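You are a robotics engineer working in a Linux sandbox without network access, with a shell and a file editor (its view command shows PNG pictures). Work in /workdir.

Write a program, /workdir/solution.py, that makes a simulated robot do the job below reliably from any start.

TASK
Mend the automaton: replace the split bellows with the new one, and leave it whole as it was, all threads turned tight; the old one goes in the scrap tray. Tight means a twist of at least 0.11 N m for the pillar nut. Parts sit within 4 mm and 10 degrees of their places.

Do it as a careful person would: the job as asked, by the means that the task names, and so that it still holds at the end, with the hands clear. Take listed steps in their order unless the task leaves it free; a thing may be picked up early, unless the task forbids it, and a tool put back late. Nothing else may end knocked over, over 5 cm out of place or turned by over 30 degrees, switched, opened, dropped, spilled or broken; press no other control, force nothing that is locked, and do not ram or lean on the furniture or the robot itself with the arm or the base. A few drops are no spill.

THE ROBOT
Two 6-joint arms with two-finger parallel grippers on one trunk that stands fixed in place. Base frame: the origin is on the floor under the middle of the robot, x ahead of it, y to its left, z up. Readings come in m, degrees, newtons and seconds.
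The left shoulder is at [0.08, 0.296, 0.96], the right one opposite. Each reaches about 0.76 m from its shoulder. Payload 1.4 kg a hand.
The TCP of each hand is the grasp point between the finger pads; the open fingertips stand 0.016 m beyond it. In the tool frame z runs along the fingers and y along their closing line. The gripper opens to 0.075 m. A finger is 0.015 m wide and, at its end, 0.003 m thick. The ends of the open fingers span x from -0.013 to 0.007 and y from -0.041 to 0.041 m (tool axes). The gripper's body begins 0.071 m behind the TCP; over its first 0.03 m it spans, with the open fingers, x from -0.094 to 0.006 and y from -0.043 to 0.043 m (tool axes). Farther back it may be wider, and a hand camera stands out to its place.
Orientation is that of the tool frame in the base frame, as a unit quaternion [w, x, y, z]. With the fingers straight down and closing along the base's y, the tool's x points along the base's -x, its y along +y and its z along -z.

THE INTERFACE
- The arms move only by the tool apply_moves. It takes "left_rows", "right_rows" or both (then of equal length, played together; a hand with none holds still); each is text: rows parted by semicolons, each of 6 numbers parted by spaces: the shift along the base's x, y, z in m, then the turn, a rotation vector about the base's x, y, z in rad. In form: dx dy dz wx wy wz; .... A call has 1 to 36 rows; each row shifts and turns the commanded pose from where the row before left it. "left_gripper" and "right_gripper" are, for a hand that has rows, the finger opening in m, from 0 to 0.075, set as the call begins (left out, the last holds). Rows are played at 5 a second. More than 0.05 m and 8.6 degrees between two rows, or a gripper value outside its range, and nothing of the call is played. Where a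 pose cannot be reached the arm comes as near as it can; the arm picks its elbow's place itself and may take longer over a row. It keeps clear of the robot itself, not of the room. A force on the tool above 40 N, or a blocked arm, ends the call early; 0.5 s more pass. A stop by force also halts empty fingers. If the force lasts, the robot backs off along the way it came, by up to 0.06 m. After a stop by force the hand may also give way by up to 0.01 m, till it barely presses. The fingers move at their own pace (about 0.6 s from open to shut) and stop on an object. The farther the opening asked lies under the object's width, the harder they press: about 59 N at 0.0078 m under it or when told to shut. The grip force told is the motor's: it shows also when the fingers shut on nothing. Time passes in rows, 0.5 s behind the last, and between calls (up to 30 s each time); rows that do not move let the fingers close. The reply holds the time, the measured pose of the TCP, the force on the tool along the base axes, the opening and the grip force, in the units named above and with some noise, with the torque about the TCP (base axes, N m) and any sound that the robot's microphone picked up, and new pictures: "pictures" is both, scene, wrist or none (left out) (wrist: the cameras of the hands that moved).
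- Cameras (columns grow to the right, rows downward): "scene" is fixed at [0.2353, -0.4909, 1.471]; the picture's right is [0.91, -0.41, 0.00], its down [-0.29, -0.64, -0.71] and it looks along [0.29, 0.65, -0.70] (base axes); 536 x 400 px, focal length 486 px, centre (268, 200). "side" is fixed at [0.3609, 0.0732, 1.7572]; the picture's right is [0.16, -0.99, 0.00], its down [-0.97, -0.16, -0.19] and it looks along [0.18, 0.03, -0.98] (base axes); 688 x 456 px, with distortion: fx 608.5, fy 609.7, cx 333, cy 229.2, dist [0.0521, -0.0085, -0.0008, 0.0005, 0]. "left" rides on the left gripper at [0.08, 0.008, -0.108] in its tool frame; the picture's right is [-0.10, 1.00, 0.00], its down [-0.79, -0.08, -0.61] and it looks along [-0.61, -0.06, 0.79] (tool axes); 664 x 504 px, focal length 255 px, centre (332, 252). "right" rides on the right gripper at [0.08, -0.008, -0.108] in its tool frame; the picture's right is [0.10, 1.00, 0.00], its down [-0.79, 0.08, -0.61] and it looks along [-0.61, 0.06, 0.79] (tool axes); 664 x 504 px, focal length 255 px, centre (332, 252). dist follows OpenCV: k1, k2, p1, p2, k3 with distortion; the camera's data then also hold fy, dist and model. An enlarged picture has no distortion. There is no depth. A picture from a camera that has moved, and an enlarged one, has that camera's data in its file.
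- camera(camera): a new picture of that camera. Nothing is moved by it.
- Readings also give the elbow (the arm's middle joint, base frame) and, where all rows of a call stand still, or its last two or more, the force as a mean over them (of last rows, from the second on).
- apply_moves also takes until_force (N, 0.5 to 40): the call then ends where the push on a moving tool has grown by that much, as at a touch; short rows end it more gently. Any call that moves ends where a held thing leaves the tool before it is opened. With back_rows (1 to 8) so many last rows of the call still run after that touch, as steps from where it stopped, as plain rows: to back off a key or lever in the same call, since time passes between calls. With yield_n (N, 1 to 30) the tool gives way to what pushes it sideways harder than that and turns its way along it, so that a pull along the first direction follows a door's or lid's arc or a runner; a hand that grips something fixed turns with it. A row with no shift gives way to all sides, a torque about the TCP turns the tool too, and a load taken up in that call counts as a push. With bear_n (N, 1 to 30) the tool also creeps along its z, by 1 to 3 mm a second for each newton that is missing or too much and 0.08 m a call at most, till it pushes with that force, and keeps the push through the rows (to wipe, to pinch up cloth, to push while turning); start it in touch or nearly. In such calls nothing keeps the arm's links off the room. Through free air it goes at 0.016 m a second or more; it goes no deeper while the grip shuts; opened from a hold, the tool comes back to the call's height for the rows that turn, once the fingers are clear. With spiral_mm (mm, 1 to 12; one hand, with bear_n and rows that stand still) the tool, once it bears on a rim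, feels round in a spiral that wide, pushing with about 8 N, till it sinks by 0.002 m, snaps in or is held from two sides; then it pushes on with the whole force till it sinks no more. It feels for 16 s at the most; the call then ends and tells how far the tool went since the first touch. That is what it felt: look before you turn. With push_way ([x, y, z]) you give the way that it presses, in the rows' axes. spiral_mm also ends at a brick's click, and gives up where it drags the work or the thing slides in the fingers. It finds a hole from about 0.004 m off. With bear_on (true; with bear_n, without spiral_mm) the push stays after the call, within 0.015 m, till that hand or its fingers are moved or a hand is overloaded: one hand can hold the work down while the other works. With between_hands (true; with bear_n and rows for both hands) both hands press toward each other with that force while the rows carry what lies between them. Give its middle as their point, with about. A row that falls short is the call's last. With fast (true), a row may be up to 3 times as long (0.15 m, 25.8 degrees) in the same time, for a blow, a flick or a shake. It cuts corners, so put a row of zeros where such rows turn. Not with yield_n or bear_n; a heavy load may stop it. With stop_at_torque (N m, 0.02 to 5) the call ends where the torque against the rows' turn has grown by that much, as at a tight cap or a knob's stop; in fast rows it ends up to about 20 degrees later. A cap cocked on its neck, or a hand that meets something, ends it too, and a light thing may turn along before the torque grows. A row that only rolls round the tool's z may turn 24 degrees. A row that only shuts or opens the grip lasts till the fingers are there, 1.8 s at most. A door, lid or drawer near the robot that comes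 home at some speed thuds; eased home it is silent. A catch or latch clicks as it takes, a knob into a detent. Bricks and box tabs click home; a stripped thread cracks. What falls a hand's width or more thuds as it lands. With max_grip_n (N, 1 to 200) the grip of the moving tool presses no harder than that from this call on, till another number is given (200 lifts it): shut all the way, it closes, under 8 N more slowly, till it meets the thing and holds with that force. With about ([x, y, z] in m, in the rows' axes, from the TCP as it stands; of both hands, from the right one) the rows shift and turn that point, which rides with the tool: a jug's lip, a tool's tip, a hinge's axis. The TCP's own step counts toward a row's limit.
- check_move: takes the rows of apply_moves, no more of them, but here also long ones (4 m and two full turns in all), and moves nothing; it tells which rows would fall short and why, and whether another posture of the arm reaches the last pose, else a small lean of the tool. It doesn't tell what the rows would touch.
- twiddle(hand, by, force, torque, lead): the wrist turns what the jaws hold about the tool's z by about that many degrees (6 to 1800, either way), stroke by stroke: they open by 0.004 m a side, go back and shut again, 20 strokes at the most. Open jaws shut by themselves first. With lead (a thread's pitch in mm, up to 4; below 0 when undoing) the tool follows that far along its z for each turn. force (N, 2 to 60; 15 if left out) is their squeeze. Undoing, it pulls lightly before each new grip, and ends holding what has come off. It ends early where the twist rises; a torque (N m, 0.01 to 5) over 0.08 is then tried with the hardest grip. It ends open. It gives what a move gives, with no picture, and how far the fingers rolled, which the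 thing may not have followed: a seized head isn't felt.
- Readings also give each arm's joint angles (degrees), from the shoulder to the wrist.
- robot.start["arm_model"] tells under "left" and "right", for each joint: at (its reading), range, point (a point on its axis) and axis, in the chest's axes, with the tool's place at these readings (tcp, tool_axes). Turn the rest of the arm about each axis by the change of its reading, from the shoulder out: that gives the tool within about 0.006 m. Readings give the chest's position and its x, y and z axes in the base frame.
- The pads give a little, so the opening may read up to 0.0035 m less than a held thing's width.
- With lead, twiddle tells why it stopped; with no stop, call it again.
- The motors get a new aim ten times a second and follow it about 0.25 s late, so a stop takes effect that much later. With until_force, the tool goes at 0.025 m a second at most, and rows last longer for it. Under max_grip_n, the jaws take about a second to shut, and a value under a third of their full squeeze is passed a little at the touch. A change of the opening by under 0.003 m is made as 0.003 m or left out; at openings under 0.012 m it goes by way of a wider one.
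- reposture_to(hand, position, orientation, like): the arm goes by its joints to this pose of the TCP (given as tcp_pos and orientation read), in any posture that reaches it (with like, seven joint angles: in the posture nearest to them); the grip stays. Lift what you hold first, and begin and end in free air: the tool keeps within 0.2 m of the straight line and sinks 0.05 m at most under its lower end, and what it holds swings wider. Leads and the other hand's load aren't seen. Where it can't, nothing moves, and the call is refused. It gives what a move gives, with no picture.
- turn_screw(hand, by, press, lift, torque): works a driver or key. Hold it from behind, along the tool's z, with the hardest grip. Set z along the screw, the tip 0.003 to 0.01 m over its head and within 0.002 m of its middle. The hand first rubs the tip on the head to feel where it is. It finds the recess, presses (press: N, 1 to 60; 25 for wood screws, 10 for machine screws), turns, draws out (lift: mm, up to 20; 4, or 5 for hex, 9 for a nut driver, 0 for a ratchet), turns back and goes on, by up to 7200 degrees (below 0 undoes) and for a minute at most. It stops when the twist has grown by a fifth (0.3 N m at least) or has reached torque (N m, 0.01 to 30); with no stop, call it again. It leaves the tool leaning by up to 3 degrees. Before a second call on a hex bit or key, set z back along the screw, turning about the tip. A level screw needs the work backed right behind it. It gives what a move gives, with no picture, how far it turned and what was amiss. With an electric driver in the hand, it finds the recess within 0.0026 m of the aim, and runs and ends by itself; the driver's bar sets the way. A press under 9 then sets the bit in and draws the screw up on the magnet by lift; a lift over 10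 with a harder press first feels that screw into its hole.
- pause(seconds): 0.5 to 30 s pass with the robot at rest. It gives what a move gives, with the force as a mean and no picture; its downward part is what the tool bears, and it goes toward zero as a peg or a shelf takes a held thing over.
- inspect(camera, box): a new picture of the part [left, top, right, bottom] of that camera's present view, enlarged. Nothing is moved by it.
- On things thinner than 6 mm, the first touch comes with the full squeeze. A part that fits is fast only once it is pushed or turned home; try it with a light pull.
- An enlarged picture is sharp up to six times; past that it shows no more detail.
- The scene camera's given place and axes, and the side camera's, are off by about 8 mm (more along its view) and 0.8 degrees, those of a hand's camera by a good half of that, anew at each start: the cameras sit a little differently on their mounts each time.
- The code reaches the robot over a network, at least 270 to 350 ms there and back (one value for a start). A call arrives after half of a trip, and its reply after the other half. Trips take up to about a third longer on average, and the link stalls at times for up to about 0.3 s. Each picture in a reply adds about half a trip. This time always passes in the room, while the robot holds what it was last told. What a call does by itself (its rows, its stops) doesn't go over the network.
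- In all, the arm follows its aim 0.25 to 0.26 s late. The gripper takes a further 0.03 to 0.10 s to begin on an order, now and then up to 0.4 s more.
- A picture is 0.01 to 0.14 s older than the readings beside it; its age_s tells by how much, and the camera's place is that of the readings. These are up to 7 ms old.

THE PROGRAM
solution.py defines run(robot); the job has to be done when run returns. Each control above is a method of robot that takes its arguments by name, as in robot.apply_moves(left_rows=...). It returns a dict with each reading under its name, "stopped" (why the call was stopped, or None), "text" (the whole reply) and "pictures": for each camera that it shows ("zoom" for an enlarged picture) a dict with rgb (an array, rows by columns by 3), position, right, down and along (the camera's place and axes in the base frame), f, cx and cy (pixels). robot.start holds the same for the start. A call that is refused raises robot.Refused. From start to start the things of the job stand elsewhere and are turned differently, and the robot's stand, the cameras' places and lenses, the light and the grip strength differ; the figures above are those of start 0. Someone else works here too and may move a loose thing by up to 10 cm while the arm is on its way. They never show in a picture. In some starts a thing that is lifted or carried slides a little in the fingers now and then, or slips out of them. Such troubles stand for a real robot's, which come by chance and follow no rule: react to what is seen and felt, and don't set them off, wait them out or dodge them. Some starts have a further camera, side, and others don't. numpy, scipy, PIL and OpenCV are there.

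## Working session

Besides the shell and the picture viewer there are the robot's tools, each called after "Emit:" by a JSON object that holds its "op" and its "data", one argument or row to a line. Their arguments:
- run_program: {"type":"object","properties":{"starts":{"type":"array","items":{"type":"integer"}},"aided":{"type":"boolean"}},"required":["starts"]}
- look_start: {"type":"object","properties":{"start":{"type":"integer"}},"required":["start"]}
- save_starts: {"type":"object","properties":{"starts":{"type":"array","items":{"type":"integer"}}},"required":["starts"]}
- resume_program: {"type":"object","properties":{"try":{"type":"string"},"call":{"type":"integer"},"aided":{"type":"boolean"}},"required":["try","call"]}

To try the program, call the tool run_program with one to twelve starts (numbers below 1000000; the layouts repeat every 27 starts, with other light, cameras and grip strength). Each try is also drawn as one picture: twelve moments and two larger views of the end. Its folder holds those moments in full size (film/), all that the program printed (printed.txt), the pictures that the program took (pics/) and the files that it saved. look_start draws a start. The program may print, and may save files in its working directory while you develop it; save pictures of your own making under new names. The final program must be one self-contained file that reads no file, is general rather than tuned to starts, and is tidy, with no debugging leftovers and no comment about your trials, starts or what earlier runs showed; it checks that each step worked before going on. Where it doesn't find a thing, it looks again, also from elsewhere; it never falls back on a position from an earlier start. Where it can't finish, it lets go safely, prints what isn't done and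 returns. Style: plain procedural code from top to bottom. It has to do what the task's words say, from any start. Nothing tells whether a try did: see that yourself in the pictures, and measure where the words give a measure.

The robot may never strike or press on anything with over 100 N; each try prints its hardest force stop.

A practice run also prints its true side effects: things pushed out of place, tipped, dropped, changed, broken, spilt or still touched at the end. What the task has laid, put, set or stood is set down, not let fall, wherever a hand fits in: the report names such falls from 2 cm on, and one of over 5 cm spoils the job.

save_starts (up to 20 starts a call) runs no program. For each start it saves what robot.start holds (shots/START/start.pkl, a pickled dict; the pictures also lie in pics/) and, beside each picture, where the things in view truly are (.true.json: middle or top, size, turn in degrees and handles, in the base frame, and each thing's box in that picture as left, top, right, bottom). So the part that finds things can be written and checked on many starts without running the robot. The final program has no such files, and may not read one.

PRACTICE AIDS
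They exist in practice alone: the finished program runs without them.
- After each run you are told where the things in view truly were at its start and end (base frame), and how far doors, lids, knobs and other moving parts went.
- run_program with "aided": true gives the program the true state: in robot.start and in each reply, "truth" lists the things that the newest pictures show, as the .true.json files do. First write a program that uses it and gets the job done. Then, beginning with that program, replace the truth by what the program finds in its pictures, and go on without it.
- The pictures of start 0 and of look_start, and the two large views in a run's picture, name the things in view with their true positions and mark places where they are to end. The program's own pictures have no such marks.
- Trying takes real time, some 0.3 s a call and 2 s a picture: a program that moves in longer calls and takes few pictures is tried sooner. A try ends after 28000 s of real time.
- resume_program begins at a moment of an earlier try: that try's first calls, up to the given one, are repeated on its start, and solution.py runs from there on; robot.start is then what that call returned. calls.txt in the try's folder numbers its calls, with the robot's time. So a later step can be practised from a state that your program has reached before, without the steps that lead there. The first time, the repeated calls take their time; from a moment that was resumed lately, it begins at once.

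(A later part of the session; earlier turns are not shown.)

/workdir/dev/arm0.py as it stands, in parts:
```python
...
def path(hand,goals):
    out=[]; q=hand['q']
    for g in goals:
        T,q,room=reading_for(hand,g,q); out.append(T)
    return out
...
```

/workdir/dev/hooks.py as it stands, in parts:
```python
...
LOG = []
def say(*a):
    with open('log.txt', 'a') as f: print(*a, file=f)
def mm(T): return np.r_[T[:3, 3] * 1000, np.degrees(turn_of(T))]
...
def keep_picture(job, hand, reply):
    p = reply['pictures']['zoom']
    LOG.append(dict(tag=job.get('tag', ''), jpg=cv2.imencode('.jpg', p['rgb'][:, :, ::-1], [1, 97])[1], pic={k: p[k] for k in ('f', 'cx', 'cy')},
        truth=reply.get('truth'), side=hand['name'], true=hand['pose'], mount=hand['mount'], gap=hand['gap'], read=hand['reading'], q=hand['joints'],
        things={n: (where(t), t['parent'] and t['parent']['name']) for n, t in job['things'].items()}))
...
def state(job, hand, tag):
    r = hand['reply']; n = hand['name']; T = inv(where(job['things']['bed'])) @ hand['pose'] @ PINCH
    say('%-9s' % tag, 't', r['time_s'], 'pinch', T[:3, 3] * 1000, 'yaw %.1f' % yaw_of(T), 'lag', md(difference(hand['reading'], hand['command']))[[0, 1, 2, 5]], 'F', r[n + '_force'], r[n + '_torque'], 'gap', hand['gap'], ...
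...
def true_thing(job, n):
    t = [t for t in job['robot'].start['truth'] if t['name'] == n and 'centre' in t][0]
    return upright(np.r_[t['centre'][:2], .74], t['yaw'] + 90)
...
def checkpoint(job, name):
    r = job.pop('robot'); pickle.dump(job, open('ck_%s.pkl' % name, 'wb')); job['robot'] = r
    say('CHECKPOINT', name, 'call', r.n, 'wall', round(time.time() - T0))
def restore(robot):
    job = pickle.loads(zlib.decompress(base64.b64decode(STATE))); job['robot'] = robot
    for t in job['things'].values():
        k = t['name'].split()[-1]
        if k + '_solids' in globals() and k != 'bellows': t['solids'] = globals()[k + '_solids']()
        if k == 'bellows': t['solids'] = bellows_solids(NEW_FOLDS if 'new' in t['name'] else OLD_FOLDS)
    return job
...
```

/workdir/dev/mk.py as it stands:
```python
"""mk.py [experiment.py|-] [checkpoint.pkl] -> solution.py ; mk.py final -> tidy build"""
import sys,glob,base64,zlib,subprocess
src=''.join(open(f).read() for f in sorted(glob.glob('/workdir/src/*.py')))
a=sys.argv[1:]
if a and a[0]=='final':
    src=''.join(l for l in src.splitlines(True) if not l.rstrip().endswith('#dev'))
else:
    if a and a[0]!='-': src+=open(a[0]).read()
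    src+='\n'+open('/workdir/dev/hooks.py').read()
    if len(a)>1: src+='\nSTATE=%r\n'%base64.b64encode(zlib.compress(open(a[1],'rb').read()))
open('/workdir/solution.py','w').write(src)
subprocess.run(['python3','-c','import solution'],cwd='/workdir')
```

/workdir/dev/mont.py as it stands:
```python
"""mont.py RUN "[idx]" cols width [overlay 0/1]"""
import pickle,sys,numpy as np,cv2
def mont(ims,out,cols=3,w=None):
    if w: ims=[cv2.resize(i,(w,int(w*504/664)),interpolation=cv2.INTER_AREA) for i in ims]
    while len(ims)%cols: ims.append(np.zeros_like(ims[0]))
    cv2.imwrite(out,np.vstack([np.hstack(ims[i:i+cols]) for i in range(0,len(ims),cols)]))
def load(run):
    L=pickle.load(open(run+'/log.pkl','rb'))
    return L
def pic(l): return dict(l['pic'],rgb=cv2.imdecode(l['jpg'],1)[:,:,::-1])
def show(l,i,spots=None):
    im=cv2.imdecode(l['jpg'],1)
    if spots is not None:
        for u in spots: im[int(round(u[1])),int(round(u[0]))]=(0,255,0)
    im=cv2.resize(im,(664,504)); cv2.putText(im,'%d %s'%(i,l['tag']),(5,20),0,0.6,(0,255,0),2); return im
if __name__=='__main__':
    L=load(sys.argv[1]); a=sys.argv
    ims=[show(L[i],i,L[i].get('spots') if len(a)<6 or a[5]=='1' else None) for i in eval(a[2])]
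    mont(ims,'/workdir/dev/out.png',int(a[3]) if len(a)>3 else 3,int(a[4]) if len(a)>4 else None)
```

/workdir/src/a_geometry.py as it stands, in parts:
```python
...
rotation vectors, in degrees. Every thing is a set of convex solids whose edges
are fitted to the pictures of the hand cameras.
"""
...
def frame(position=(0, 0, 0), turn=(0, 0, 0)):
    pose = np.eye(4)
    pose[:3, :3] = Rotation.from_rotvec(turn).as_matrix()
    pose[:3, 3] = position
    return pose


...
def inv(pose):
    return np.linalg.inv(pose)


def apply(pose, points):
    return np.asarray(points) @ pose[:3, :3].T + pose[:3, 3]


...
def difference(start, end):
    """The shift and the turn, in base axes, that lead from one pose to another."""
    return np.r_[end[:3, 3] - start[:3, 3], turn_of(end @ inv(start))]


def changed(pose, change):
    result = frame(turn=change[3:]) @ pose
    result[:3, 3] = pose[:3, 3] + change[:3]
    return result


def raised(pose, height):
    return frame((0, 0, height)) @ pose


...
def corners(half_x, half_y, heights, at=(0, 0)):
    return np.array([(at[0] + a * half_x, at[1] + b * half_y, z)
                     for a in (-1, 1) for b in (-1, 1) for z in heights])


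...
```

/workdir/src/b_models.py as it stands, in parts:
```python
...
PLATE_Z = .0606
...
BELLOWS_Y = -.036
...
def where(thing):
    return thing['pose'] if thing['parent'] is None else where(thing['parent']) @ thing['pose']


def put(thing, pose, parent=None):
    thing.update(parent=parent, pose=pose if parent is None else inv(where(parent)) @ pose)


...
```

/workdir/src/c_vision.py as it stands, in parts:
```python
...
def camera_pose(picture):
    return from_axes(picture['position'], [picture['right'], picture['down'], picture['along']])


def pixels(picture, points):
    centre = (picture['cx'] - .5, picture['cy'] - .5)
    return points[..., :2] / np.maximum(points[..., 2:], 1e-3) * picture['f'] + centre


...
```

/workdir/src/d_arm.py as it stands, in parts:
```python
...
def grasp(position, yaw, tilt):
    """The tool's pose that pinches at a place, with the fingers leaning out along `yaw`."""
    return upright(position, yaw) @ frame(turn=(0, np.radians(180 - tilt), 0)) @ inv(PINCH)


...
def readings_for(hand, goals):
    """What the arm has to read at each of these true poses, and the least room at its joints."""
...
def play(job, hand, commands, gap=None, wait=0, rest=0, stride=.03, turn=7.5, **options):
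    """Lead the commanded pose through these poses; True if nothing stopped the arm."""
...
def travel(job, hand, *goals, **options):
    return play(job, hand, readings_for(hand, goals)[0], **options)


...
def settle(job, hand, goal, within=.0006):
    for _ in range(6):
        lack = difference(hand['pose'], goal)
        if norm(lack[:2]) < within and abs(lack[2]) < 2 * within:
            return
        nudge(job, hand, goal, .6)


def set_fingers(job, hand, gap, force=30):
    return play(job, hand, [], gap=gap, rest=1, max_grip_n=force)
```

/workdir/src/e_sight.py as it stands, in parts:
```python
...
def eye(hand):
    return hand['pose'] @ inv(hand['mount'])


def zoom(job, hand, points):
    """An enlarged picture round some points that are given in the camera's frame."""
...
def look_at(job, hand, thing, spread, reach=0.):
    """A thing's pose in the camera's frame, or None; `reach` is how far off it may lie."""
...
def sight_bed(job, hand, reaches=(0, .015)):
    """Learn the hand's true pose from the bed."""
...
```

View /workdir/dev/out.png

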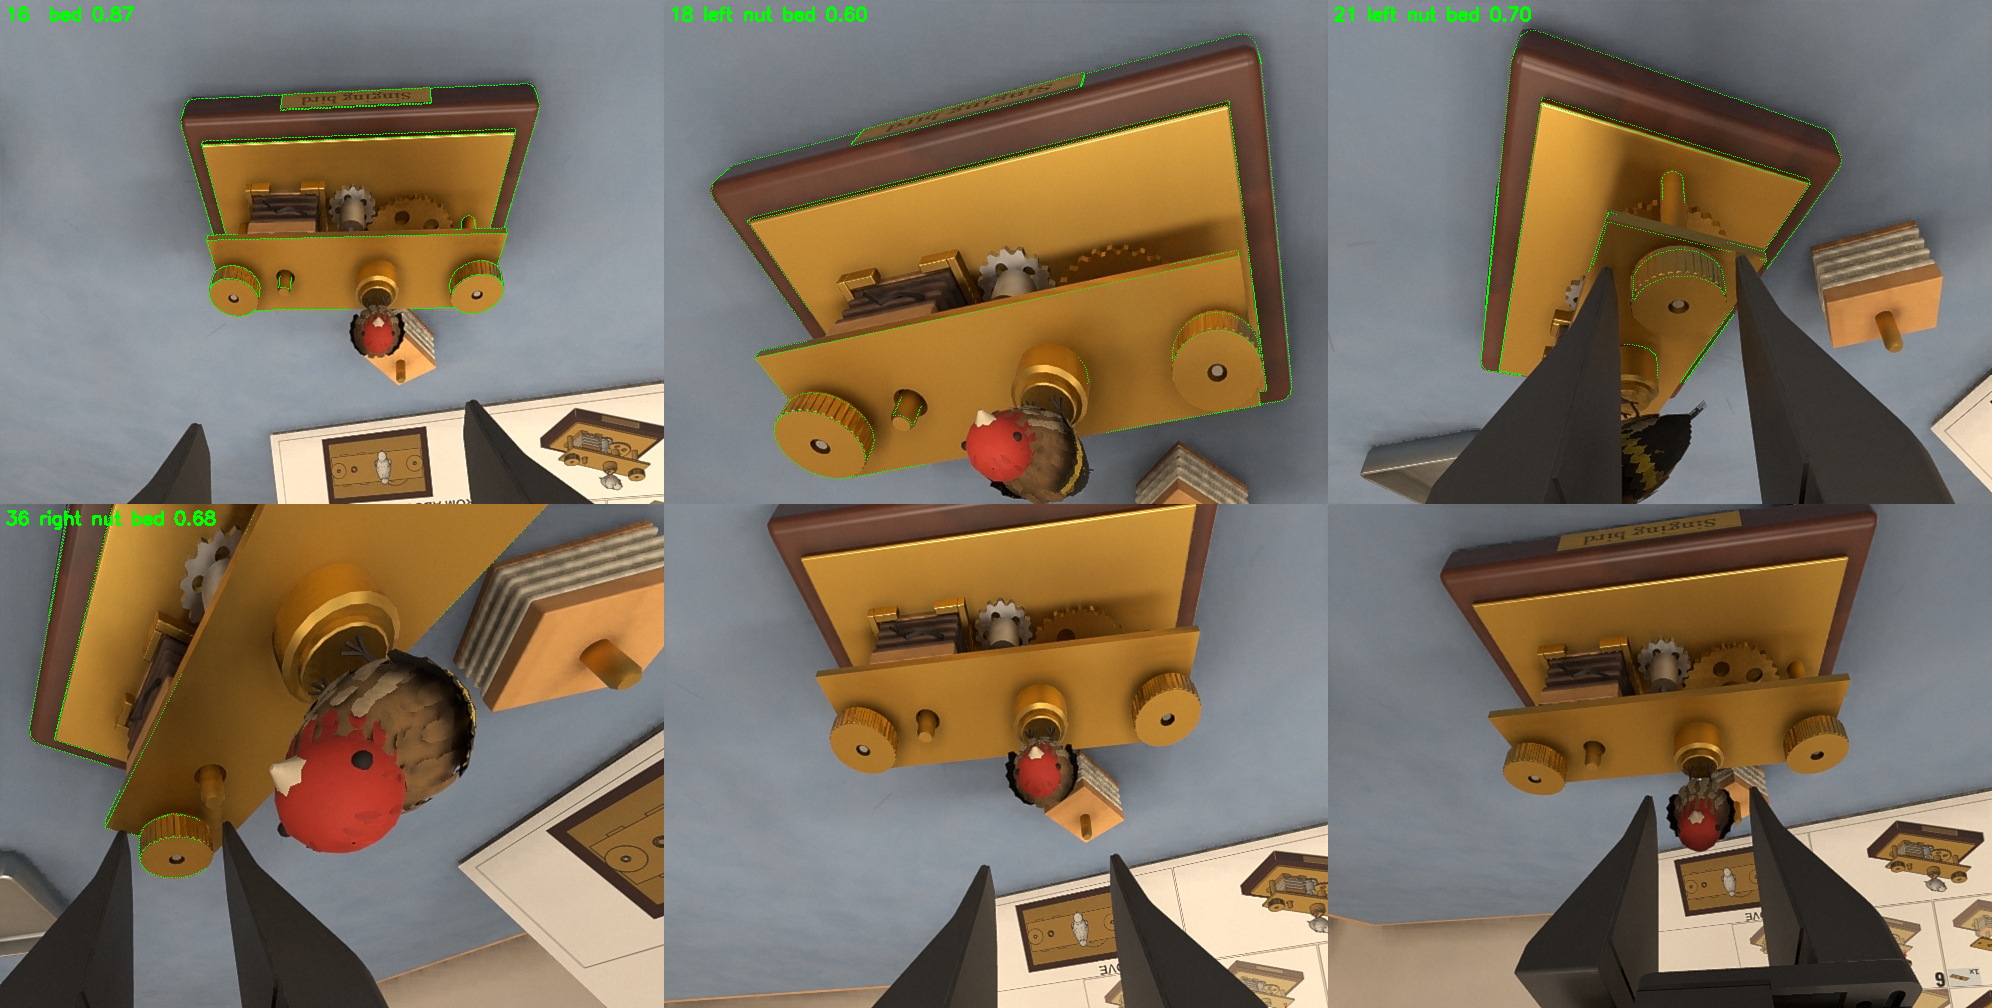

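```bash
cd /workdir && cat dev/lib4.py > dev/e6.py && cat >> dev/e6.py <<'E'
def tr(job, L, *names):
    zoom(job, L, corners(9, 9, (1,)))
    say('    TR', [(t['name'][:9], t['centre'], t['yaw'], t['tilt']) for t in LOG[-1]['truth'] if 'centre' in t and any(n in t['name'] for n in names)])
def look_held(job, h, thing, reach=0):
    seen = look_at(job, h, thing, np.repeat([.003, .05], 3), reach)
    if seen is not None: put(thing, eye(h) @ seen, h)
    say('   held', mm(inv(where(job['things']['bed'])) @ where(thing)))
def run(robot):
    job = restore(robot); L, R = job['hands']; T = job['things']; B = where(T['bed']); plate = T['plate']
    job['tag'] = 'plate'
    c = np.array([0, .05, .0605]); yaw, tilt = -90, 33
    g = B @ grasp(c, yaw, tilt)
    travel(job, L, raised(g, .1), rest=1); sight_bed(job, L)
    travel(job, L, raised(g, .03), gap=.065, rest=1); sight_bed(job, L)
    travel(job, L, g, stride=.01); settle(job, L, g); sight_bed(job, L); settle(job, L, g); state(job, L, 'at')
    set_fingers(job, L, 0, 60); state(job, L, 'grip'); sight_bed(job, L); tr(job, L, 'plate', 'finch', 'bed')
    put(plate, where(plate), L)
    for dz in (4, 8, 12, 16, 20, 25, 32):
        travel(job, L, raised(g, dz / 1000), stride=.003); state(job, L, 'lift %d' % dz); tr(job, L, 'plate', 'clock', 'bed', 'wheel', 'pinion', 'split')
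    look_held(job, L, plate); sight_bed(job, L); look_held(job, L, plate)
    checkpoint(job, 'plate_up')
    seat = B @ frame((0, 0, PLATE_Z))
    for k in range(3):
        g = raised(seat, .021) @ inv(plate['pose']); settle(job, L, g); sight_bed(job, L); look_held(job, L, plate); state(job, L, 'hover')
    tr(job, L, 'plate', 'clock', 'bed')
    for k in range(12):
        play(job, L, [raised(L['command'], -.003)], stride=.003); state(job, L, 'down %d' % k); tr(job, L, 'plate', 'bed')
        if L['force'][2] > 5: break
    set_fingers(job, L, .065); put(plate, seat, T['bed']); travel(job, L, raised(g, .08)); tr(job, L, 'plate', 'clock', 'bed', 'wheel', 'pinion', 'split')
E
python3 dev/mk.py dev/e6.py runs/009_start0/ck_nuts.pkl
```

```text
(no output)
```

Emit:
{"op": "resume_program", "data": {
  "try": "009_start0",
  "call": 228,
  "aided": true
}}

```text
start 0: the program ran to its end; ended at 480 s after 73 calls; force stops 0; side effects: none; picture: runs/011_start0/film.png
truly, at the start (base frame, m): great wheel middle [0.538, 0.17, 0.772], turned -90.0 degrees; song pinion middle [0.519, 0.138, 0.774], turned -90.0 degrees; new bellows middle [0.635, 0.173, 0.765], turned 129.0 degrees; top plate middle [0.53, 0.14, 0.809], turned -90.0 degrees; pillar nut middle [0.53, 0.202, 0.811], turned -90.0 degrees; pillar nut middle [0.53, 0.078, 0.811], turned -90.0 degrees; clockwork finch middle [0.531, 0.152, 0.837], turned -90.0 degrees; split bellows middle [0.53, 0.104, 0.789], turned -90.0 degrees; scrap top [0.476, -0.131, 0.744], turned -54.0 degrees; scrap tray middle [0.476, -0.131, 0.751], turned -54.0 degrees; movement bed middle [0.53, 0.14, 0.779], turned -90.0 degrees; finch rest middle [0.554, 0.423, 0.749], turned -87.0 degrees
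truly, at the end (base frame, m): great wheel middle [0.538, 0.169, 0.772], turned -91.0 degrees; song pinion middle [0.518, 0.138, 0.774], turned -91.0 degrees; new bellows middle [0.635, 0.173, 0.765], turned 129.0 degrees; top plate middle [0.529, 0.139, 0.809], turned -91.0 degrees; pillar nut middle [0.423, 0.229, 0.747], turned -144.0 degrees; pillar nut middle [0.418, 0.074, 0.747], turned -159.0 degrees; clockwork finch middle [0.531, 0.151, 0.837], turned -91.0 degrees; split bellows middle [0.528, 0.104, 0.789], turned -91.0 degrees; scrap top [0.476, -0.131, 0.744], turned -54.0 degrees; movement bed middle [0.529, 0.139, 0.779], turned -91.0 degrees; finch rest middle [0.554, 0.423, 0.749], turned -87.0 degrees; automaton leaflet middle [0.828, 0.275, 0.873], turned -76.0 degrees; scrap tray middle [0.476, -0.131, 0.751], turned -54.0 degrees
```

```bash
cd /workdir && cut -c1-330 $(ls -d runs/* | tail -1)/log.txt
```

```text
  #0 look l bed q 0.86 reach 0 [-2.99 -1.39  1.65 -0.05 -0.2   0.42]
  #1 look l bed q 0.85 reach 0 [1.74 0.49 0.11 0.08 0.25 0.19]
  #2 look l bed q 0.82 reach 0 [-0.25 -0.53 -0.28 -0.04  0.22  0.03]
at        t 420.5 pinch [ 0.02 49.53 59.96] yaw -89.9 lag [ 0.82  0.65  2.15 -0.15] F [-2.9, -0.8, 0.6] [0.06, 0.0, 0.03] gap 0.0646 0.1 
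grip      t 422.9 pinch [-0.08 49.12 60.16] yaw -90.1 lag [ 0.92  1.05  2.05 -0.06] F [1.8, -0.5, 1.7] [0.02, -0.08, -0.03] gap 0.0458 58.7 
  #3 look l bed q 0.85 reach 0 [ 0.07  0.11 -0.1   0.24  0.15  0.16]
    TR [('top plate', [0.529, 0.14, 0.809], -91.0, 0), ('clockwork', [0.531, 0.152, 0.837], -91.0, 0), ('movement ', [0.529, 0.139, 0.779], -91.0, 0), ('finch res', [0.554, 0.423, 0.749], -87.0, 0)]
lift 4    t 425.2 pinch [-0.12 48.68 59.96] yaw -90.0 lag [0.26 1.41 4.48 0.02] F [3.2, -0.9, 0.6] [0.11, 0.09, -0.02] gap 0.0458 59.2 
    TR [('great whe', [0.538, 0.169, 0.772], -91.0, 0), ('song pini', [0.518, 0.138, 0.774], -91.0, 0), ('top plate', [0.529, 0.14, 0.809], -91.0, 1), ('clockwork', [0.53, 0.152, 0.837], -91.0, 1), ('split bel', [0.528, 0.104, 0.789], -91.0, 0), ('movement ', [0.529, 0.139, 0.779], -91.0, 0)]
lift 8    t 427.0 pinch [-0.93 48.64 60.05] yaw -90.1 lag [1.08 1.44 8.35 0.06] F [-0.4, -0.1, -1.5] [0.0, 0.06, 0.05] gap 0.0458 58.8 
    TR [('great whe', [0.538, 0.169, 0.772], -91.0, 0), ('song pini', [0.518, 0.138, 0.774], -91.0, 0), ('top plate', [0.529, 0.14, 0.809], -91.0, 0), ('clockwork', [0.53, 0.152, 0.837], -91.0, 0), ('split bel', [0.528, 0.104, 0.789], -91.0, 0), ('movement ', [0.529, 0.139, 0.779], -91.0, 0)]
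lift 12   t 428.8 pinch [-0.92 49.15 60.34] yaw -90.0 lag [ 1.11  0.98 12.01  0.05] F [-2.4, -0.7, -2.8] [0.13, 0.02, 0.0] gap 0.0458 59.3 
    TR [('great whe', [0.538, 0.169, 0.772], -91.0, 0), ('song pini', [0.518, 0.138, 0.774], -91.0, 0), ('top plate', [0.529, 0.14, 0.809], -91.0, 1), ('clockwork', [0.53, 0.152, 0.837], -91.0, 1), ('split bel', [0.528, 0.104, 0.789], -91.0, 0), ('movement ', [0.529, 0.139, 0.779], -91.0, 0)]
lift 16   t 430.6 pinch [-1.29 49.34 62.59] yaw -90.2 lag [ 1.44  0.82 13.68  0.26] F [0.1, -0.2, -3.4] [0.17, 0.0, -0.01] gap 0.0458 58.8 
    TR [('great whe', [0.538, 0.169, 0.772], -91.0, 0), ('song pini', [0.518, 0.138, 0.774], -91.0, 0), ('top plate', [0.529, 0.14, 0.811], -91.0, 1), ('clockwork', [0.53, 0.152, 0.838], -91.0, 1), ('split bel', [0.528, 0.104, 0.789], -91.0, 0), ('movement ', [0.529, 0.139, 0.779], -91.0, 0)]
lift 20   t 432.5 pinch [-1.08 49.72 64.  ] yaw -90.2 lag [ 1.28  0.47 16.25  0.18] F [5.1, -0.8, -4.1] [0.12, 0.01, 0.0] gap 0.0458 58.7 
    TR [('great whe', [0.538, 0.169, 0.772], -91.0, 0), ('song pini', [0.518, 0.138, 0.774], -91.0, 0), ('top plate', [0.529, 0.14, 0.812], -91.0, 1), ('clockwork', [0.53, 0.152, 0.84], -91.0, 1), ('split bel', [0.528, 0.104, 0.789], -91.0, 0), ('movement ', [0.529, 0.139, 0.779], -91.0, 0)]
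lift 25   t 434.3 pinch [-1.24 50.05 68.21] yaw -90.2 lag [ 1.43  0.12 17.02  0.23] F [-3.9, -0.4, -3.9] [0.1, -0.03, -0.01] gap 0.0458 59.4 
    TR [('great whe', [0.538, 0.169, 0.772], -91.0, 0), ('song pini', [0.518, 0.138, 0.774], -91.0, 0), ('top plate', [0.528, 0.14, 0.816], -91.0, 1), ('clockwork', [0.53, 0.152, 0.844], -91.0, 1), ('split bel', [0.528, 0.104, 0.789], -91.0, 0), ('movement ', [0.529, 0.139, 0.779], -91.0, 0)]
lift 32   t 436.3 pinch [-1.39 50.21 73.92] yaw -90.2 lag [ 1.61 -0.01 18.29  0.26] F [-0.3, -0.3, -4.5] [0.17, 0.01, 0.0] gap 0.0458 58.9 
    TR [('great whe', [0.538, 0.169, 0.772], -91.0, 0), ('song pini', [0.518, 0.138, 0.774], -91.0, 0), ('top plate', [0.528, 0.14, 0.822], -91.0, 1), ('clockwork', [0.53, 0.152, 0.849], -91.0, 1), ('split bel', [0.528, 0.104, 0.789], -91.0, 0), ('movement ', [0.529, 0.139, 0.779], -91.0, 0)]
  #12 look l plate q 0.64 reach 0 [ 0.12  0.94  0.58 -0.2   0.01  0.14]
   held [-1.4   1.91 74.48  0.46 -0.21 -0.04]
  #13 look l bed q 0.90 reach 0 [ 0.76 -0.59 -0.73 -0.03 -0.02  0.06]
  #14 look l plate q 0.64 reach 0 [0.   0.03 0.   0.01 0.01 0.01]
   held [-0.72  1.4  73.84  0.44 -0.21 -0.05]
CHECKPOINT plate_up call 28 wall 63
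  #15 look l bed q 0.93 reach 0 [-0.78  1.05  0.68  0.16  0.17  0.19]
  #16 look l plate q 0.67 reach 0 [-0.02 -0.15 -0.01 -0.03  0.01 -0.04]
   held [-0.4   1.65 83.84  0.34 -0.24  0.06]
hover     t 445.1 pinch [-0.48 50.06 83.21] yaw -90.1 lag [ 6.31 -5.24 12.72 -0.15] F [-2.6, -0.4, -2.6] [0.16, 0.03, -0.05] gap 0.0458 59.1 
  #17 look l bed q 0.93 reach 0 [ 0.07  0.87 -0.28  0.15  0.01  0.15]
  #18 look l plate q 0.66 reach 0 [ 0.    0.16 -0.02  0.08 -0.01  0.02]
   held [ 0.43  1.02 80.9   0.19  0.01  0.2 ]
hover     t 450.7 pinch [ 0.24 49.27 80.09] yaw -90.0 lag [ 5.21 -4.93 11.75 -0.41] F [-0.5, 0.0, -1.9] [0.11, 0.02, -0.01] gap 0.0458 58.7 
  #19 look l bed q 0.94 reach 0 [-0.2  -0.15 -0.2  -0.04  0.01  0.19]
  #20 look l plate q 0.68 reach 0 [ 0.   -0.13  0.01 -0.06  0.06 -0.03]
   held [-0.58 -0.17 80.53 -0.13  0.   -0.26]
hover     t 453.0 pinch [-0.41 48.21 79.49] yaw -90.4 lag [ 5.56 -4.63 12.55 -0.04] F [1.6, 0.3, -2.8] [0.17, 0.02, 0.0] gap 0.0458 58.7 
    TR [('top plate', [0.529, 0.139, 0.828], -91.0, 0), ('clockwork', [0.53, 0.151, 0.856], -92.0, 0), ('movement ', [0.529, 0.139, 0.779], -91.0, 0)]
down 0    t 456.1 pinch [-0.78 48.51 77.77] yaw -90.4 lag [ 5.96 -4.93 11.25 -0.04] F [0.2, 0.1, -1.9] [0.15, -0.02, -0.01] gap 0.0458 59.0 
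    TR [('top plate', [0.528, 0.139, 0.827], -91.0, 0), ('movement ', [0.529, 0.139, 0.779], -91.0, 0)]
down 1    t 457.9 pinch [-0.34 47.4  76.28] yaw -90.4 lag [ 5.56 -3.83  9.75 -0.01] F [-8.0, 0.8, -1.1] [0.12, -0.01, -0.07] gap 0.0458 59.5 
    TR [('top plate', [0.529, 0.139, 0.826], -91.0, 0), ('movement ', [0.529, 0.139, 0.779], -91.0, 0)]
down 2    t 459.6 pinch [ 0.36 49.5  73.16] yaw -90.3 lag [ 4.86 -5.83  9.85 -0.16] F [4.2, 0.5, -1.3] [0.14, 0.06, 0.02] gap 0.0458 58.8 
    TR [('top plate', [0.529, 0.139, 0.822], -91.0, 0), ('movement ', [0.529, 0.139, 0.779], -91.0, 0)]
down 3    t 461.4 pinch [-0.   49.   70.32] yaw -90.3 lag [ 5.26 -5.33  9.65 -0.16] F [-1.0, 0.3, -1.1] [0.16, -0.03, -0.03] gap 0.0458 58.8 
    TR [('top plate', [0.529, 0.139, 0.82], -91.0, 0), ('movement ', [0.529, 0.139, 0.779], -91.0, 0)]
down 4    t 463.2 pinch [-0.18 49.44 66.69] yaw -90.3 lag [ 5.46 -5.73 10.25 -0.16] F [-1.3, -0.7, -1.5] [0.15, -0.02, -0.01] gap 0.0458 59.2 
    TR [('top plate', [0.529, 0.139, 0.816], -92.0, 0), ('movement ', [0.529, 0.139, 0.779], -91.0, 0)]
down 5    t 465.0 pinch [ 0.07 48.55 64.47] yaw -90.4 lag [ 5.26 -4.83  9.45 -0.05] F [0.3, -0.6, -0.7] [0.17, -0.01, 0.03] gap 0.0458 58.7 
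    TR [('top plate', [0.529, 0.139, 0.814], -92.0, 0), ('movement ', [0.529, 0.139, 0.779], -91.0, 0)]
down 6    t 466.9 pinch [ 0.1  49.17 60.94] yaw -90.3 lag [ 5.26 -5.43  9.95 -0.15] F [4.8, -0.4, -0.9] [0.17, 0.05, 0.01] gap 0.0458 58.9 
    TR [('top plate', [0.529, 0.139, 0.81], -92.0, 0), ('movement ', [0.529, 0.139, 0.779], -91.0, 0)]
down 7    t 468.7 pinch [ 0.49 48.97 59.85] yaw -90.3 lag [ 4.86 -5.23  8.05 -0.12] F [2.2, -0.3, -0.9] [0.16, -0.01, 0.0] gap 0.0458 58.8 
    TR [('top plate', [0.529, 0.139, 0.809], -92.0, 0), ('movement ', [0.529, 0.139, 0.779], -91.0, 0)]
down 8    t 470.5 pinch [ 0.09 48.18 59.45] yaw -90.4 lag [ 5.26 -4.43  5.45 -0.05] F [1.6, 0.8, 1.0] [0.16, -0.01, -0.06] gap 0.0458 59.4 
    TR [('top plate', [0.529, 0.139, 0.809], -91.0, 0), ('movement ', [0.529, 0.139, 0.779], -91.0, 0)]
down 9    t 472.3 pinch [ 0.42 48.99 59.56] yaw -90.2 lag [ 4.96 -5.23  2.35 -0.25] F [2.4, 0.5, 1.9] [0.28, -0.02, -0.01] gap 0.0458 59.2 
    TR [('top plate', [0.529, 0.139, 0.809], -91.0, 0), ('movement ', [0.529, 0.139, 0.779], -91.0, 0)]
down 10   t 474.1 pinch [ 0.5  49.28 59.25] yaw -90.2 lag [ 4.86 -5.53 -0.35 -0.2 ] F [3.2, 0.5, 4.9] [0.3, -0.05, -0.03] gap 0.0458 58.9 
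    TR [('top plate', [0.529, 0.139, 0.809], -91.0, 0), ('movement ', [0.529, 0.139, 0.779], -91.0, 0)]
down 11   t 475.9 pinch [ 0.53 49.17 58.91] yaw -90.1 lag [ 4.86 -5.43 -2.95 -0.3 ] F [6.8, 0.1, 7.2] [0.35, 0.06, -0.02] gap 0.0458 59.1 
    TR [('top plate', [0.529, 0.139, 0.809], -91.0, 0), ('movement ', [0.529, 0.139, 0.779], -91.0, 0)]
    TR [('great whe', [0.538, 0.169, 0.772], -91.0, 0), ('song pini', [0.518, 0.138, 0.774], -91.0, 0), ('top plate', [0.529, 0.139, 0.809], -91.0, 0), ('clockwork', [0.531, 0.151, 0.837], -91.0, 0), ('split bel', [0.528, 0.104, 0.789], -91.0, 0), ('movement ', [0.529, 0.139, 0.779], -91.0, 0)]
END wall 150
```

```bash
cd /workdir
cat dev/lib4.py > dev/lib6.py; sed -n '/^def tr(/,/^def run/p' dev/e6.py | sed '$d' >> dev/lib6.py; cat >> dev/lib6.py <<'E'
def carry(job, h, *goals, **kw):
    lead = difference(h['reading'], h['command'])
    return play(job, h, [changed(r, lead) for r in readings_for(h, goals)[0]], **kw)
def side_pics(job, h, size=.16):
    for cam in ('scene', 'side'):
        p = job['robot'].camera(camera=cam)['pictures'][cam]
        u = pixels(p, apply(inv(camera_pose(p)), apply(h['pose'], (0, 0, -.07)))); w = size * p['f'] / .8
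        H, W = p['rgb'].shape[:2]
        r = job['robot'].inspect(camera=cam, box=[int(v) for v in (max(0, u[0] - w * 1.3), max(0, u[1] - w), min(W, u[0] + w * 1.3), min(H, u[1] + w))]); keep_picture(job, h, r); LOG[-1]['cam'] = camera_pose(r['pictures']['zoom'])
E
cat dev/lib6.py > dev/e7.py && cat >> dev/e7.py <<'E'
def run(robot):
    job = restore(robot); L, R = job['hands']; T = job['things']; B = where(T['bed']); plate = T['plate']
    job['tag'] = 'plate'
    c = np.array([0, .05, .0692]); yaw, tilt = -90, 28
    g = B @ grasp(c, yaw, tilt)
    travel(job, L, raised(g, .1), rest=1); sight_bed(job, L)
    travel(job, L, raised(g, .02), gap=.062, rest=1); sight_bed(job, L)
    travel(job, L, g, stride=.01); settle(job, L, g, .0003); sight_bed(job, L); settle(job, L, g, .0003); state(job, L, 'at')
    set_fingers(job, L, 0, 200); state(job, L, 'grip'); sight_bed(job, L); state(job, L, 'grip')
    put(plate, where(plate), L)
    for dz in (12, 24, 36, 48):
        travel(job, L, raised(g, dz / 1000), stride=.004); state(job, L, 'lift %d' % dz); tr(job, L, 'plate', 'clock', 'bed')
    look_held(job, L, plate); sight_bed(job, L); look_held(job, L, plate)
    side_pics(job, L)
    spot = B @ frame((-.19, 0, 0)); g = spot @ inv(plate['pose'])
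    carry(job, L, raised(L['pose'], .01), raised(g, .1), raised(g, .02), stride=.015); state(job, L, 'over'); look_held(job, L, plate); tr(job, L, 'plate', 'clock')
    side_pics(job, L)
    for dz in (10, 3, -3):
        travel(job, L, raised(g, dz / 1000), stride=.003); state(job, L, 'down %d' % dz); tr(job, L, 'plate', 'clock')
    set_fingers(job, L, .062); put(plate, spot); state(job, L, 'open')
    travel(job, L, raised(g, .02), rest=1); look_at(job, L, plate, np.repeat([.005, .05], 3), .01)
    travel(job, L, raised(g, .14)); tr(job, L, 'plate', 'clock')
    job['tag'] = 'open'
    c = np.array([0, BELLOWS_Y, .07])
    for y, t, dz in ((-80, 25, .05), (-40, 25, .04), (0, 25, .04), (30, 25, .04)):
        travel(job, L, B @ grasp(c + (0, 0, dz + .05), y, t), B @ grasp(c + (0, 0, dz), y, t), rest=1, gap=.075); sight_bed(job, L)
        zoom(job, L, apply(inv(eye(L)) @ B, corners(.035, .035, (.02, .08), (0, BELLOWS_Y))))
    N = true_thing(job, 'new bellows'); job['tag'] = 'new'
    for y, t, dz in ((0, 35, .1), (0, 35, .04), (-40, 35, .04)):
        travel(job, L, grasp(N[:3, 3] + (0, 0, .05 + dz), y, t), rest=1); sight_bed(job, L)
        zoom(job, L, apply(inv(eye(L)) @ N, corners(.03, .03, (0, .055))))
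    travel(job, L, B @ grasp((0, 0, .15), 0, 25))
    checkpoint(job, 'open')
E
python3 dev/mk.py dev/e7.py runs/009_start0/ck_nuts.pkl; head -3 runs/011_start0/calls.txt; tail -1 runs/011_start0/calls.txt
```

```text
1 1.4 s apply_moves
2 1.7 s inspect
3 2.3 s inspect
301 479.8 s inspect
```

Emit:
{"op": "resume_program", "data": {
  "try": "009_start0",
  "call": 228,
  "aided": true
}}

```text
start 0: the program ran to its end; ended at 491 s after 72 calls; force stops 0; side effects: none; picture: runs/012_start0/film.png
truly, at the start (base frame, m): great wheel middle [0.538, 0.17, 0.772], turned -90.0 degrees; song pinion middle [0.519, 0.138, 0.774], turned -90.0 degrees; new bellows middle [0.635, 0.173, 0.765], turned 129.0 degrees; top plate middle [0.53, 0.14, 0.809], turned -90.0 degrees; pillar nut middle [0.53, 0.202, 0.811], turned -90.0 degrees; pillar nut middle [0.53, 0.078, 0.811], turned -90.0 degrees; clockwork finch middle [0.531, 0.152, 0.837], turned -90.0 degrees; split bellows middle [0.53, 0.104, 0.789], turned -90.0 degrees; scrap top [0.476, -0.131, 0.744], turned -54.0 degrees; scrap tray middle [0.476, -0.131, 0.751], turned -54.0 degrees; movement bed middle [0.53, 0.14, 0.779], turned -90.0 degrees; finch rest middle [0.554, 0.423, 0.749], turned -87.0 degrees
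truly, at the end (base frame, m): great wheel middle [0.538, 0.169, 0.772], turned -91.0 degrees; song pinion middle [0.518, 0.138, 0.774], turned -91.0 degrees; new bellows middle [0.635, 0.173, 0.765], turned 129.0 degrees; top plate middle [0.338, 0.145, 0.749], turned -91.0 degrees; pillar nut middle [0.423, 0.229, 0.747], turned -144.0 degrees; pillar nut middle [0.418, 0.074, 0.747], turned -159.0 degrees; clockwork finch middle [0.339, 0.157, 0.777], turned -91.0 degrees; split bellows middle [0.528, 0.104, 0.789], turned -91.0 degrees; scrap top [0.476, -0.131, 0.744], turned -54.0 degrees; movement bed middle [0.529, 0.139, 0.779], turned -91.0 degrees; scrap tray middle [0.476, -0.131, 0.751], turned -54.0 degrees; finch rest middle [0.554, 0.423, 0.749], turned -87.0 degrees; automaton leaflet middle [0.828, 0.275, 0.873], turned -76.0 degrees
```

```bash
cd /workdir && cut -c1-260 $(ls -d runs/* | tail -1)/log.txt
```

```text
  #0 look l bed q 0.76 reach 0 [-2.9  -0.52  1.86 -0.17 -0.12  0.58]
  #1 look l bed q 0.87 reach 0 [ 0.99 -0.22 -0.4   0.22  0.11  0.26]
  #2 look l bed q 0.81 reach 0 [ 0.13 -0.13 -0.03  0.08  0.1  -0.01]
at        t 427.2 pinch [-1.12 49.89 65.96] yaw -90.1 lag [1.77 0.49 5.17 0.32] F [-7.1, -0.4, -1.8] [0.0, -0.04, 0.02] gap 0.0616 0.0 
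grip      t 429.1 pinch [-0.64 50.09 67.53] yaw -90.0 lag [1.27 0.29 3.57 0.2 ] F [-2.0, -0.6, 0.3] [-0.04, -0.06, -0.05] gap 0.0454 59.0 
  #3 look l bed q 0.84 reach 0 [0.14 0.41 0.09 0.08 0.11 0.15]
grip      t 429.1 pinch [-0.52 50.46 67.61] yaw -90.0 lag [1.27 0.29 3.57 0.2 ] F [-2.0, -0.6, 0.3] [-0.04, -0.06, -0.05] gap 0.0454 59.0 
lift 12   t 431.4 pinch [-0.24 51.32 68.58] yaw -90.0 lag [ 0.28 -1.17 12.57 -0.02] F [11.6, -1.8, -3.6] [0.08, 0.06, 0.06] gap 0.0454 59.0 
    TR [('top plate', [0.529, 0.14, 0.809], -91.0, 1), ('clockwork', [0.53, 0.152, 0.837], -91.0, 1), ('movement ', [0.529, 0.139, 0.779], -91.0, 0)]
lift 24   t 433.4 pinch [-0.97 50.94 75.21] yaw -90.3 lag [ 0.99 -0.78 17.81  0.28] F [0.1, -1.0, -3.4] [0.1, 0.08, 0.01] gap 0.0454 58.5 
    TR [('top plate', [0.529, 0.14, 0.816], -91.0, 1), ('clockwork', [0.53, 0.152, 0.844], -92.0, 1), ('movement ', [0.529, 0.139, 0.779], -91.0, 0)]
lift 36   t 435.4 pinch [-4.42 51.5  88.06] yaw -90.2 lag [ 4.43 -1.53 16.87  0.24] F [-3.2, 0.3, -3.7] [0.07, -0.09, -0.04] gap 0.0454 58.6 
    TR [('top plate', [0.524, 0.142, 0.828], -91.0, 1), ('clockwork', [0.525, 0.153, 0.856], -92.0, 1), ('movement ', [0.529, 0.139, 0.779], -91.0, 0)]
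lift 48   t 437.5 pinch [-5.42 52.33 99.81] yaw -90.2 lag [ 5.41 -2.39 17.07  0.27] F [-3.4, 0.8, -4.3] [0.11, -0.01, 0.0] gap 0.0454 58.5 
    TR [('top plate', [0.524, 0.142, 0.84], -91.0, 1), ('clockwork', [0.526, 0.153, 0.868], -91.0, 1), ('movement ', [0.529, 0.139, 0.779], -91.0, 0)]
  #8 look l plate q 0.70 reach 0 [-0.13  0.39  0.57 -0.2  -0.41  0.55]
   held [-5.34  2.37 92.59  0.68  0.17  0.28]
  #9 look l bed q 0.94 reach 0 [-0.52  0.08  0.    0.18 -0.12  0.31]
  #10 look l plate q 0.70 reach 0 [ 0.01 -0.07  0.   -0.05  0.07  0.03]
   held [-5.69  2.39 92.52  0.7   0.18  0.43]
over      t 446.8 pinch [-187.51   51.52   38.63] yaw -90.2 lag [ 3.08 -3.81  4.98 -0.07] F [-1.0, -0.4, -0.9] [0.16, 0.06, 0.05] gap 0.0454 58.9 
  #13 look l plate q 0.68 reach 0 [ 0.02  0.69 -0.28  0.65  0.19 -0.1 ]
   held [-187.3     2.15   31.31    1.06   -0.25    0.24]
    TR [('top plate', [0.344, 0.143, 0.782], -91.0, 2), ('clockwork', [0.345, 0.155, 0.81], -91.0, 2)]
down 10   t 453.0 pinch [-194.46   53.99   10.65] yaw -90.4 lag [ 4.45 -3.92  5.68 -0.09] F [-0.9, 0.7, -0.7] [0.14, 0.03, -0.04] gap 0.0454 58.9 
    TR [('top plate', [0.336, 0.147, 0.753], -91.0, 2), ('clockwork', [0.338, 0.158, 0.781], -91.0, 2)]
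down 3    t 455.0 pinch [-192.77   53.79    7.37] yaw -90.5 lag [ 2.83 -3.69  2.06 -0.01] F [-6.2, 1.2, 3.5] [-0.15, -0.11, -0.01] gap 0.0454 59.2 
    TR [('top plate', [0.338, 0.145, 0.751], -91.0, 1), ('clockwork', [0.34, 0.157, 0.779], -92.0, 1)]
down -3   t 457.0 pinch [-193.11   52.46    7.05] yaw -90.7 lag [ 3.12 -2.45 -3.66  0.16] F [-2.8, 2.1, 6.4] [-0.06, -0.18, 0.01] gap 0.0454 58.9 
    TR [('top plate', [0.338, 0.145, 0.751], -91.0, 1), ('clockwork', [0.34, 0.157, 0.779], -92.0, 1)]
open      t 458.7 pinch [-190.7    51.35    7.13] yaw -90.6 lag [ 0.82 -1.25 -3.56  0.1 ] F [-1.2, 1.6, 5.6] [-0.04, 0.09, -0.07] gap 0.0623 0.3 
  #20 look l plate q 0.88 reach 0.01 [-3.71  2.72 -0.96 -0.46  0.03 -0.42]
    TR [('top plate', [0.338, 0.145, 0.749], -91.0, 0), ('clockwork', [0.339, 0.157, 0.777], -91.0, 0)]
  #22 look l bed q 0.84 reach 0 [ 1.58  1.79 -0.31 -0.05  0.07  0.5 ]
  #24 look l bed q 0.79 reach 0 [ 0.82 -0.99 -0.11  0.25 -0.18  0.49]
  #26 look l bed q 0.69 reach 0 [ 0.1   0.05 -0.19 -0.01  0.04  0.25]
  #28 look l bed q 0.67 reach 0 [ 0.09  1.4  -0.55 -0.03 -0.44  0.43]
  #30 look l bed q 0.00 reach 0 [-0.  0.  0.  0.  0.  0.]
  #31 look l bed q 0.00 reach 0.015 [-0.  0.  0.  0.  0.  0.]
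  #33 look l bed q 1.00 reach 0 [-2.69 -0.13  2.    0.13 -1.09  0.07]
  #35 look l bed q 0.85 reach 0 [ 1.89 -1.95 -1.1   0.1   0.68  0.33]
CHECKPOINT open call 72 wall 94
END wall 94
```

```bash
cd /workdir
python3 dev/mont.py runs/012_start0 "[23,25,27,29,34,36]" 3 664 0
```

```text
(no output)
```

View /workdir/dev/out.png

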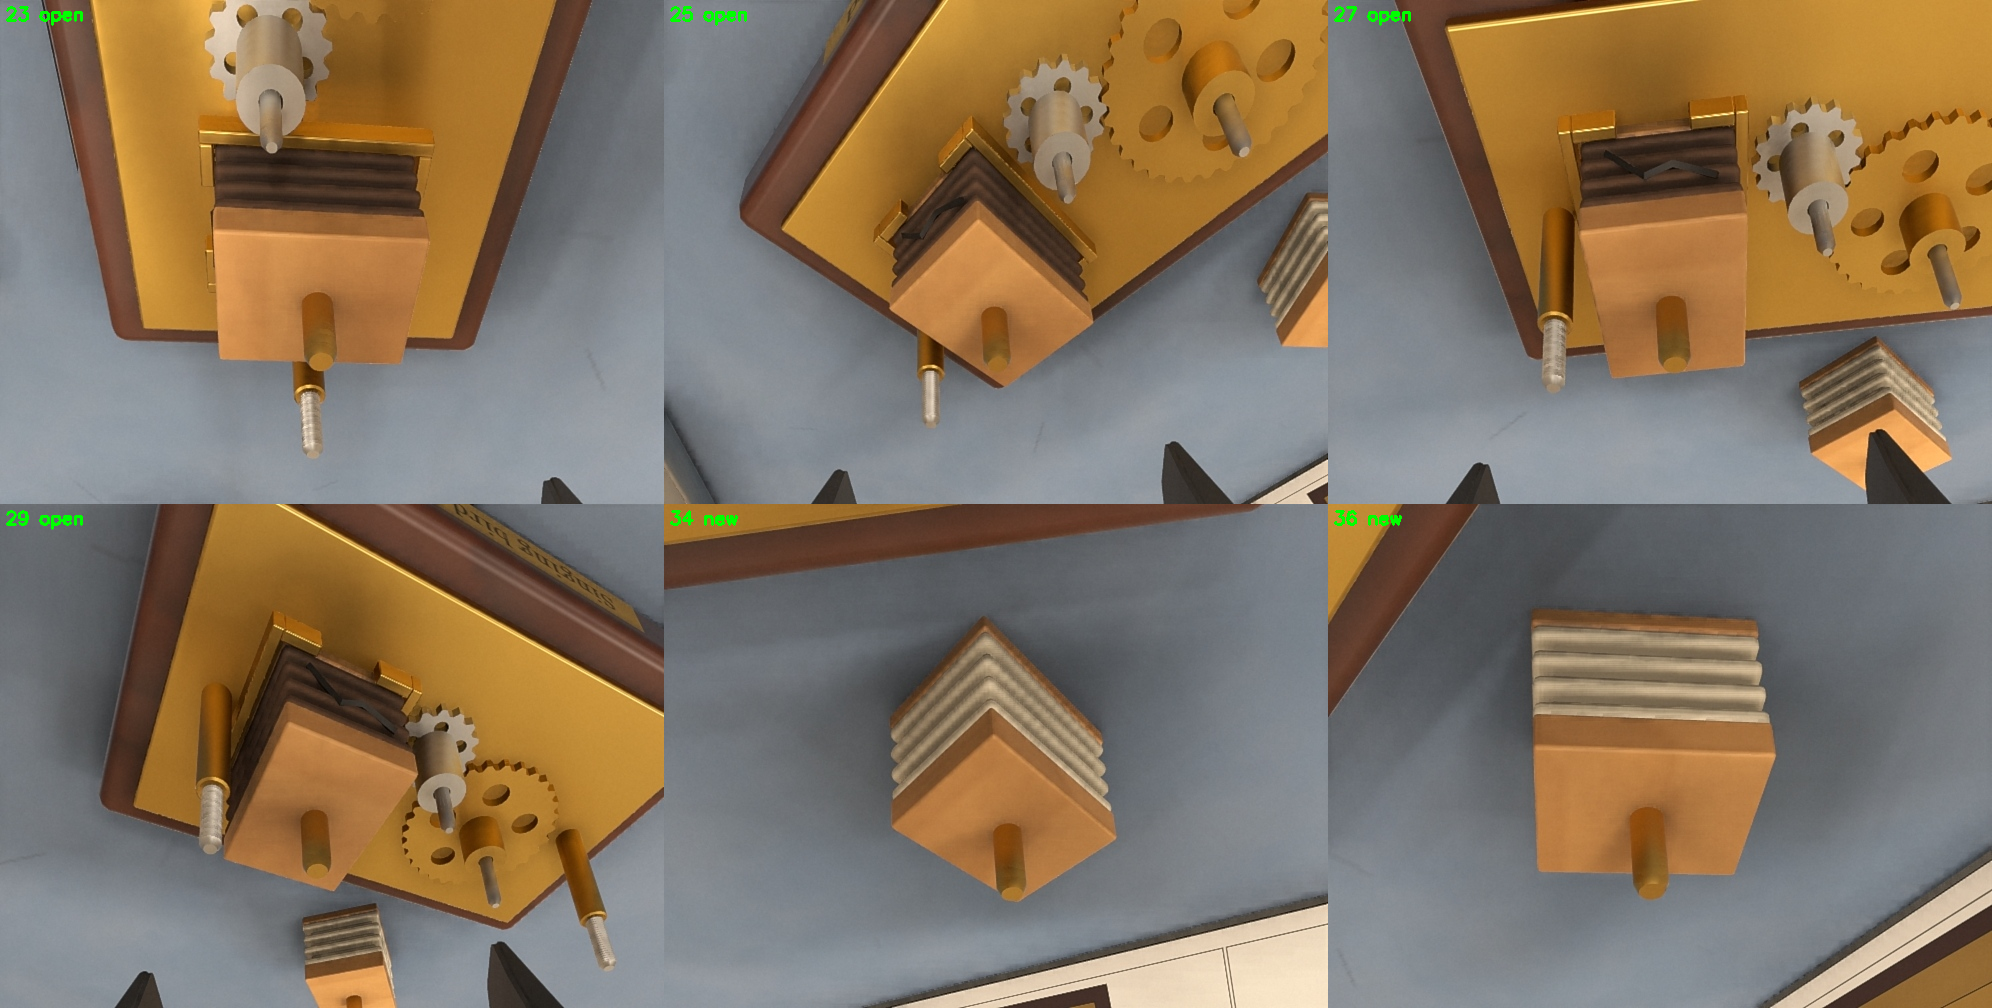

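```bash
cd /workdir && python3 - <<'E'
import sys; sys.path.insert(0,'dev')
from mont import *
from solution import *
L=load('runs/012_start0'); ims=[]
for i in (11,12,15,16):
    l=L[i]; im=cv2.imdecode(l['jpg'],1); p=pic(l)
    T=inv(l['cam'])@l['true']
    for P,c in (((0,0,.016),(0,0,255)),((.08,.008,-.108),(0,255,0)),((.006,0,-.071),(255,0,0)),((-.094,0,-.071),(255,0,0)),((0,0,-.2),(255,0,255))):
        u=pixels(p,apply(T,P)); cv2.circle(im,tuple(int(v) for v in u),4,c,-1)
    ims.append(cv2.resize(im,(800,600)))
mont(ims,'dev/out.png',2)
print(L[11]['true'], pickle.load(open('shots/0/start.pkl','rb'))['arm_model']['left'])
E
```

```text
[[-0.    1.   -0.01  0.52]
 [ 0.89 -0.   -0.45  0.2 ]
 [-0.45 -0.01 -0.89  0.85]
 [ 0.    0.    0.    1.  ]] {'at': [12.37, 8.37, 0.01, 95.66, 76.79, 89.49, 12.37], 'range': [[-148.0, 173.0], [-88.0, 118.0], [0.0, 0.0], [2.0, 175.0], [-88.0, 88.0], [2.0, 178.0], [-118.0, 118.0]], 'point': [[0.06, 0.3, -0.0409], [0.0795, 0.2957, 0.0], [0.0795, 0.2957, 0.0], [0.1171, 0.2875, 0.2612], [0.3634, 0.2334, 0.26], [0.401, 0.2252, 0.1855], [0.3619, 0.2335, 0.1507]], 'axis': [[0.0, 0.0, -1.0], [0.2143, 0.9768, 0.0], [0.0, 0.0, 0.0], [0.2143, 0.9768, 0.0], [0.2143, 0.9768, 0.0], [0.9767, -0.2142, -0.0142], [0.0158, 0.0057, 0.9999]], 'slides': [False, False, False, False, False, False, False], 'tcp': [0.3158, 0.2327, 0.0204], 'tool_axes': [[-0.9999, 0.0001, 0.0158], [0.0, 1.0, -0.0057], [-0.0158, -0.0057, -0.9999]]}
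```

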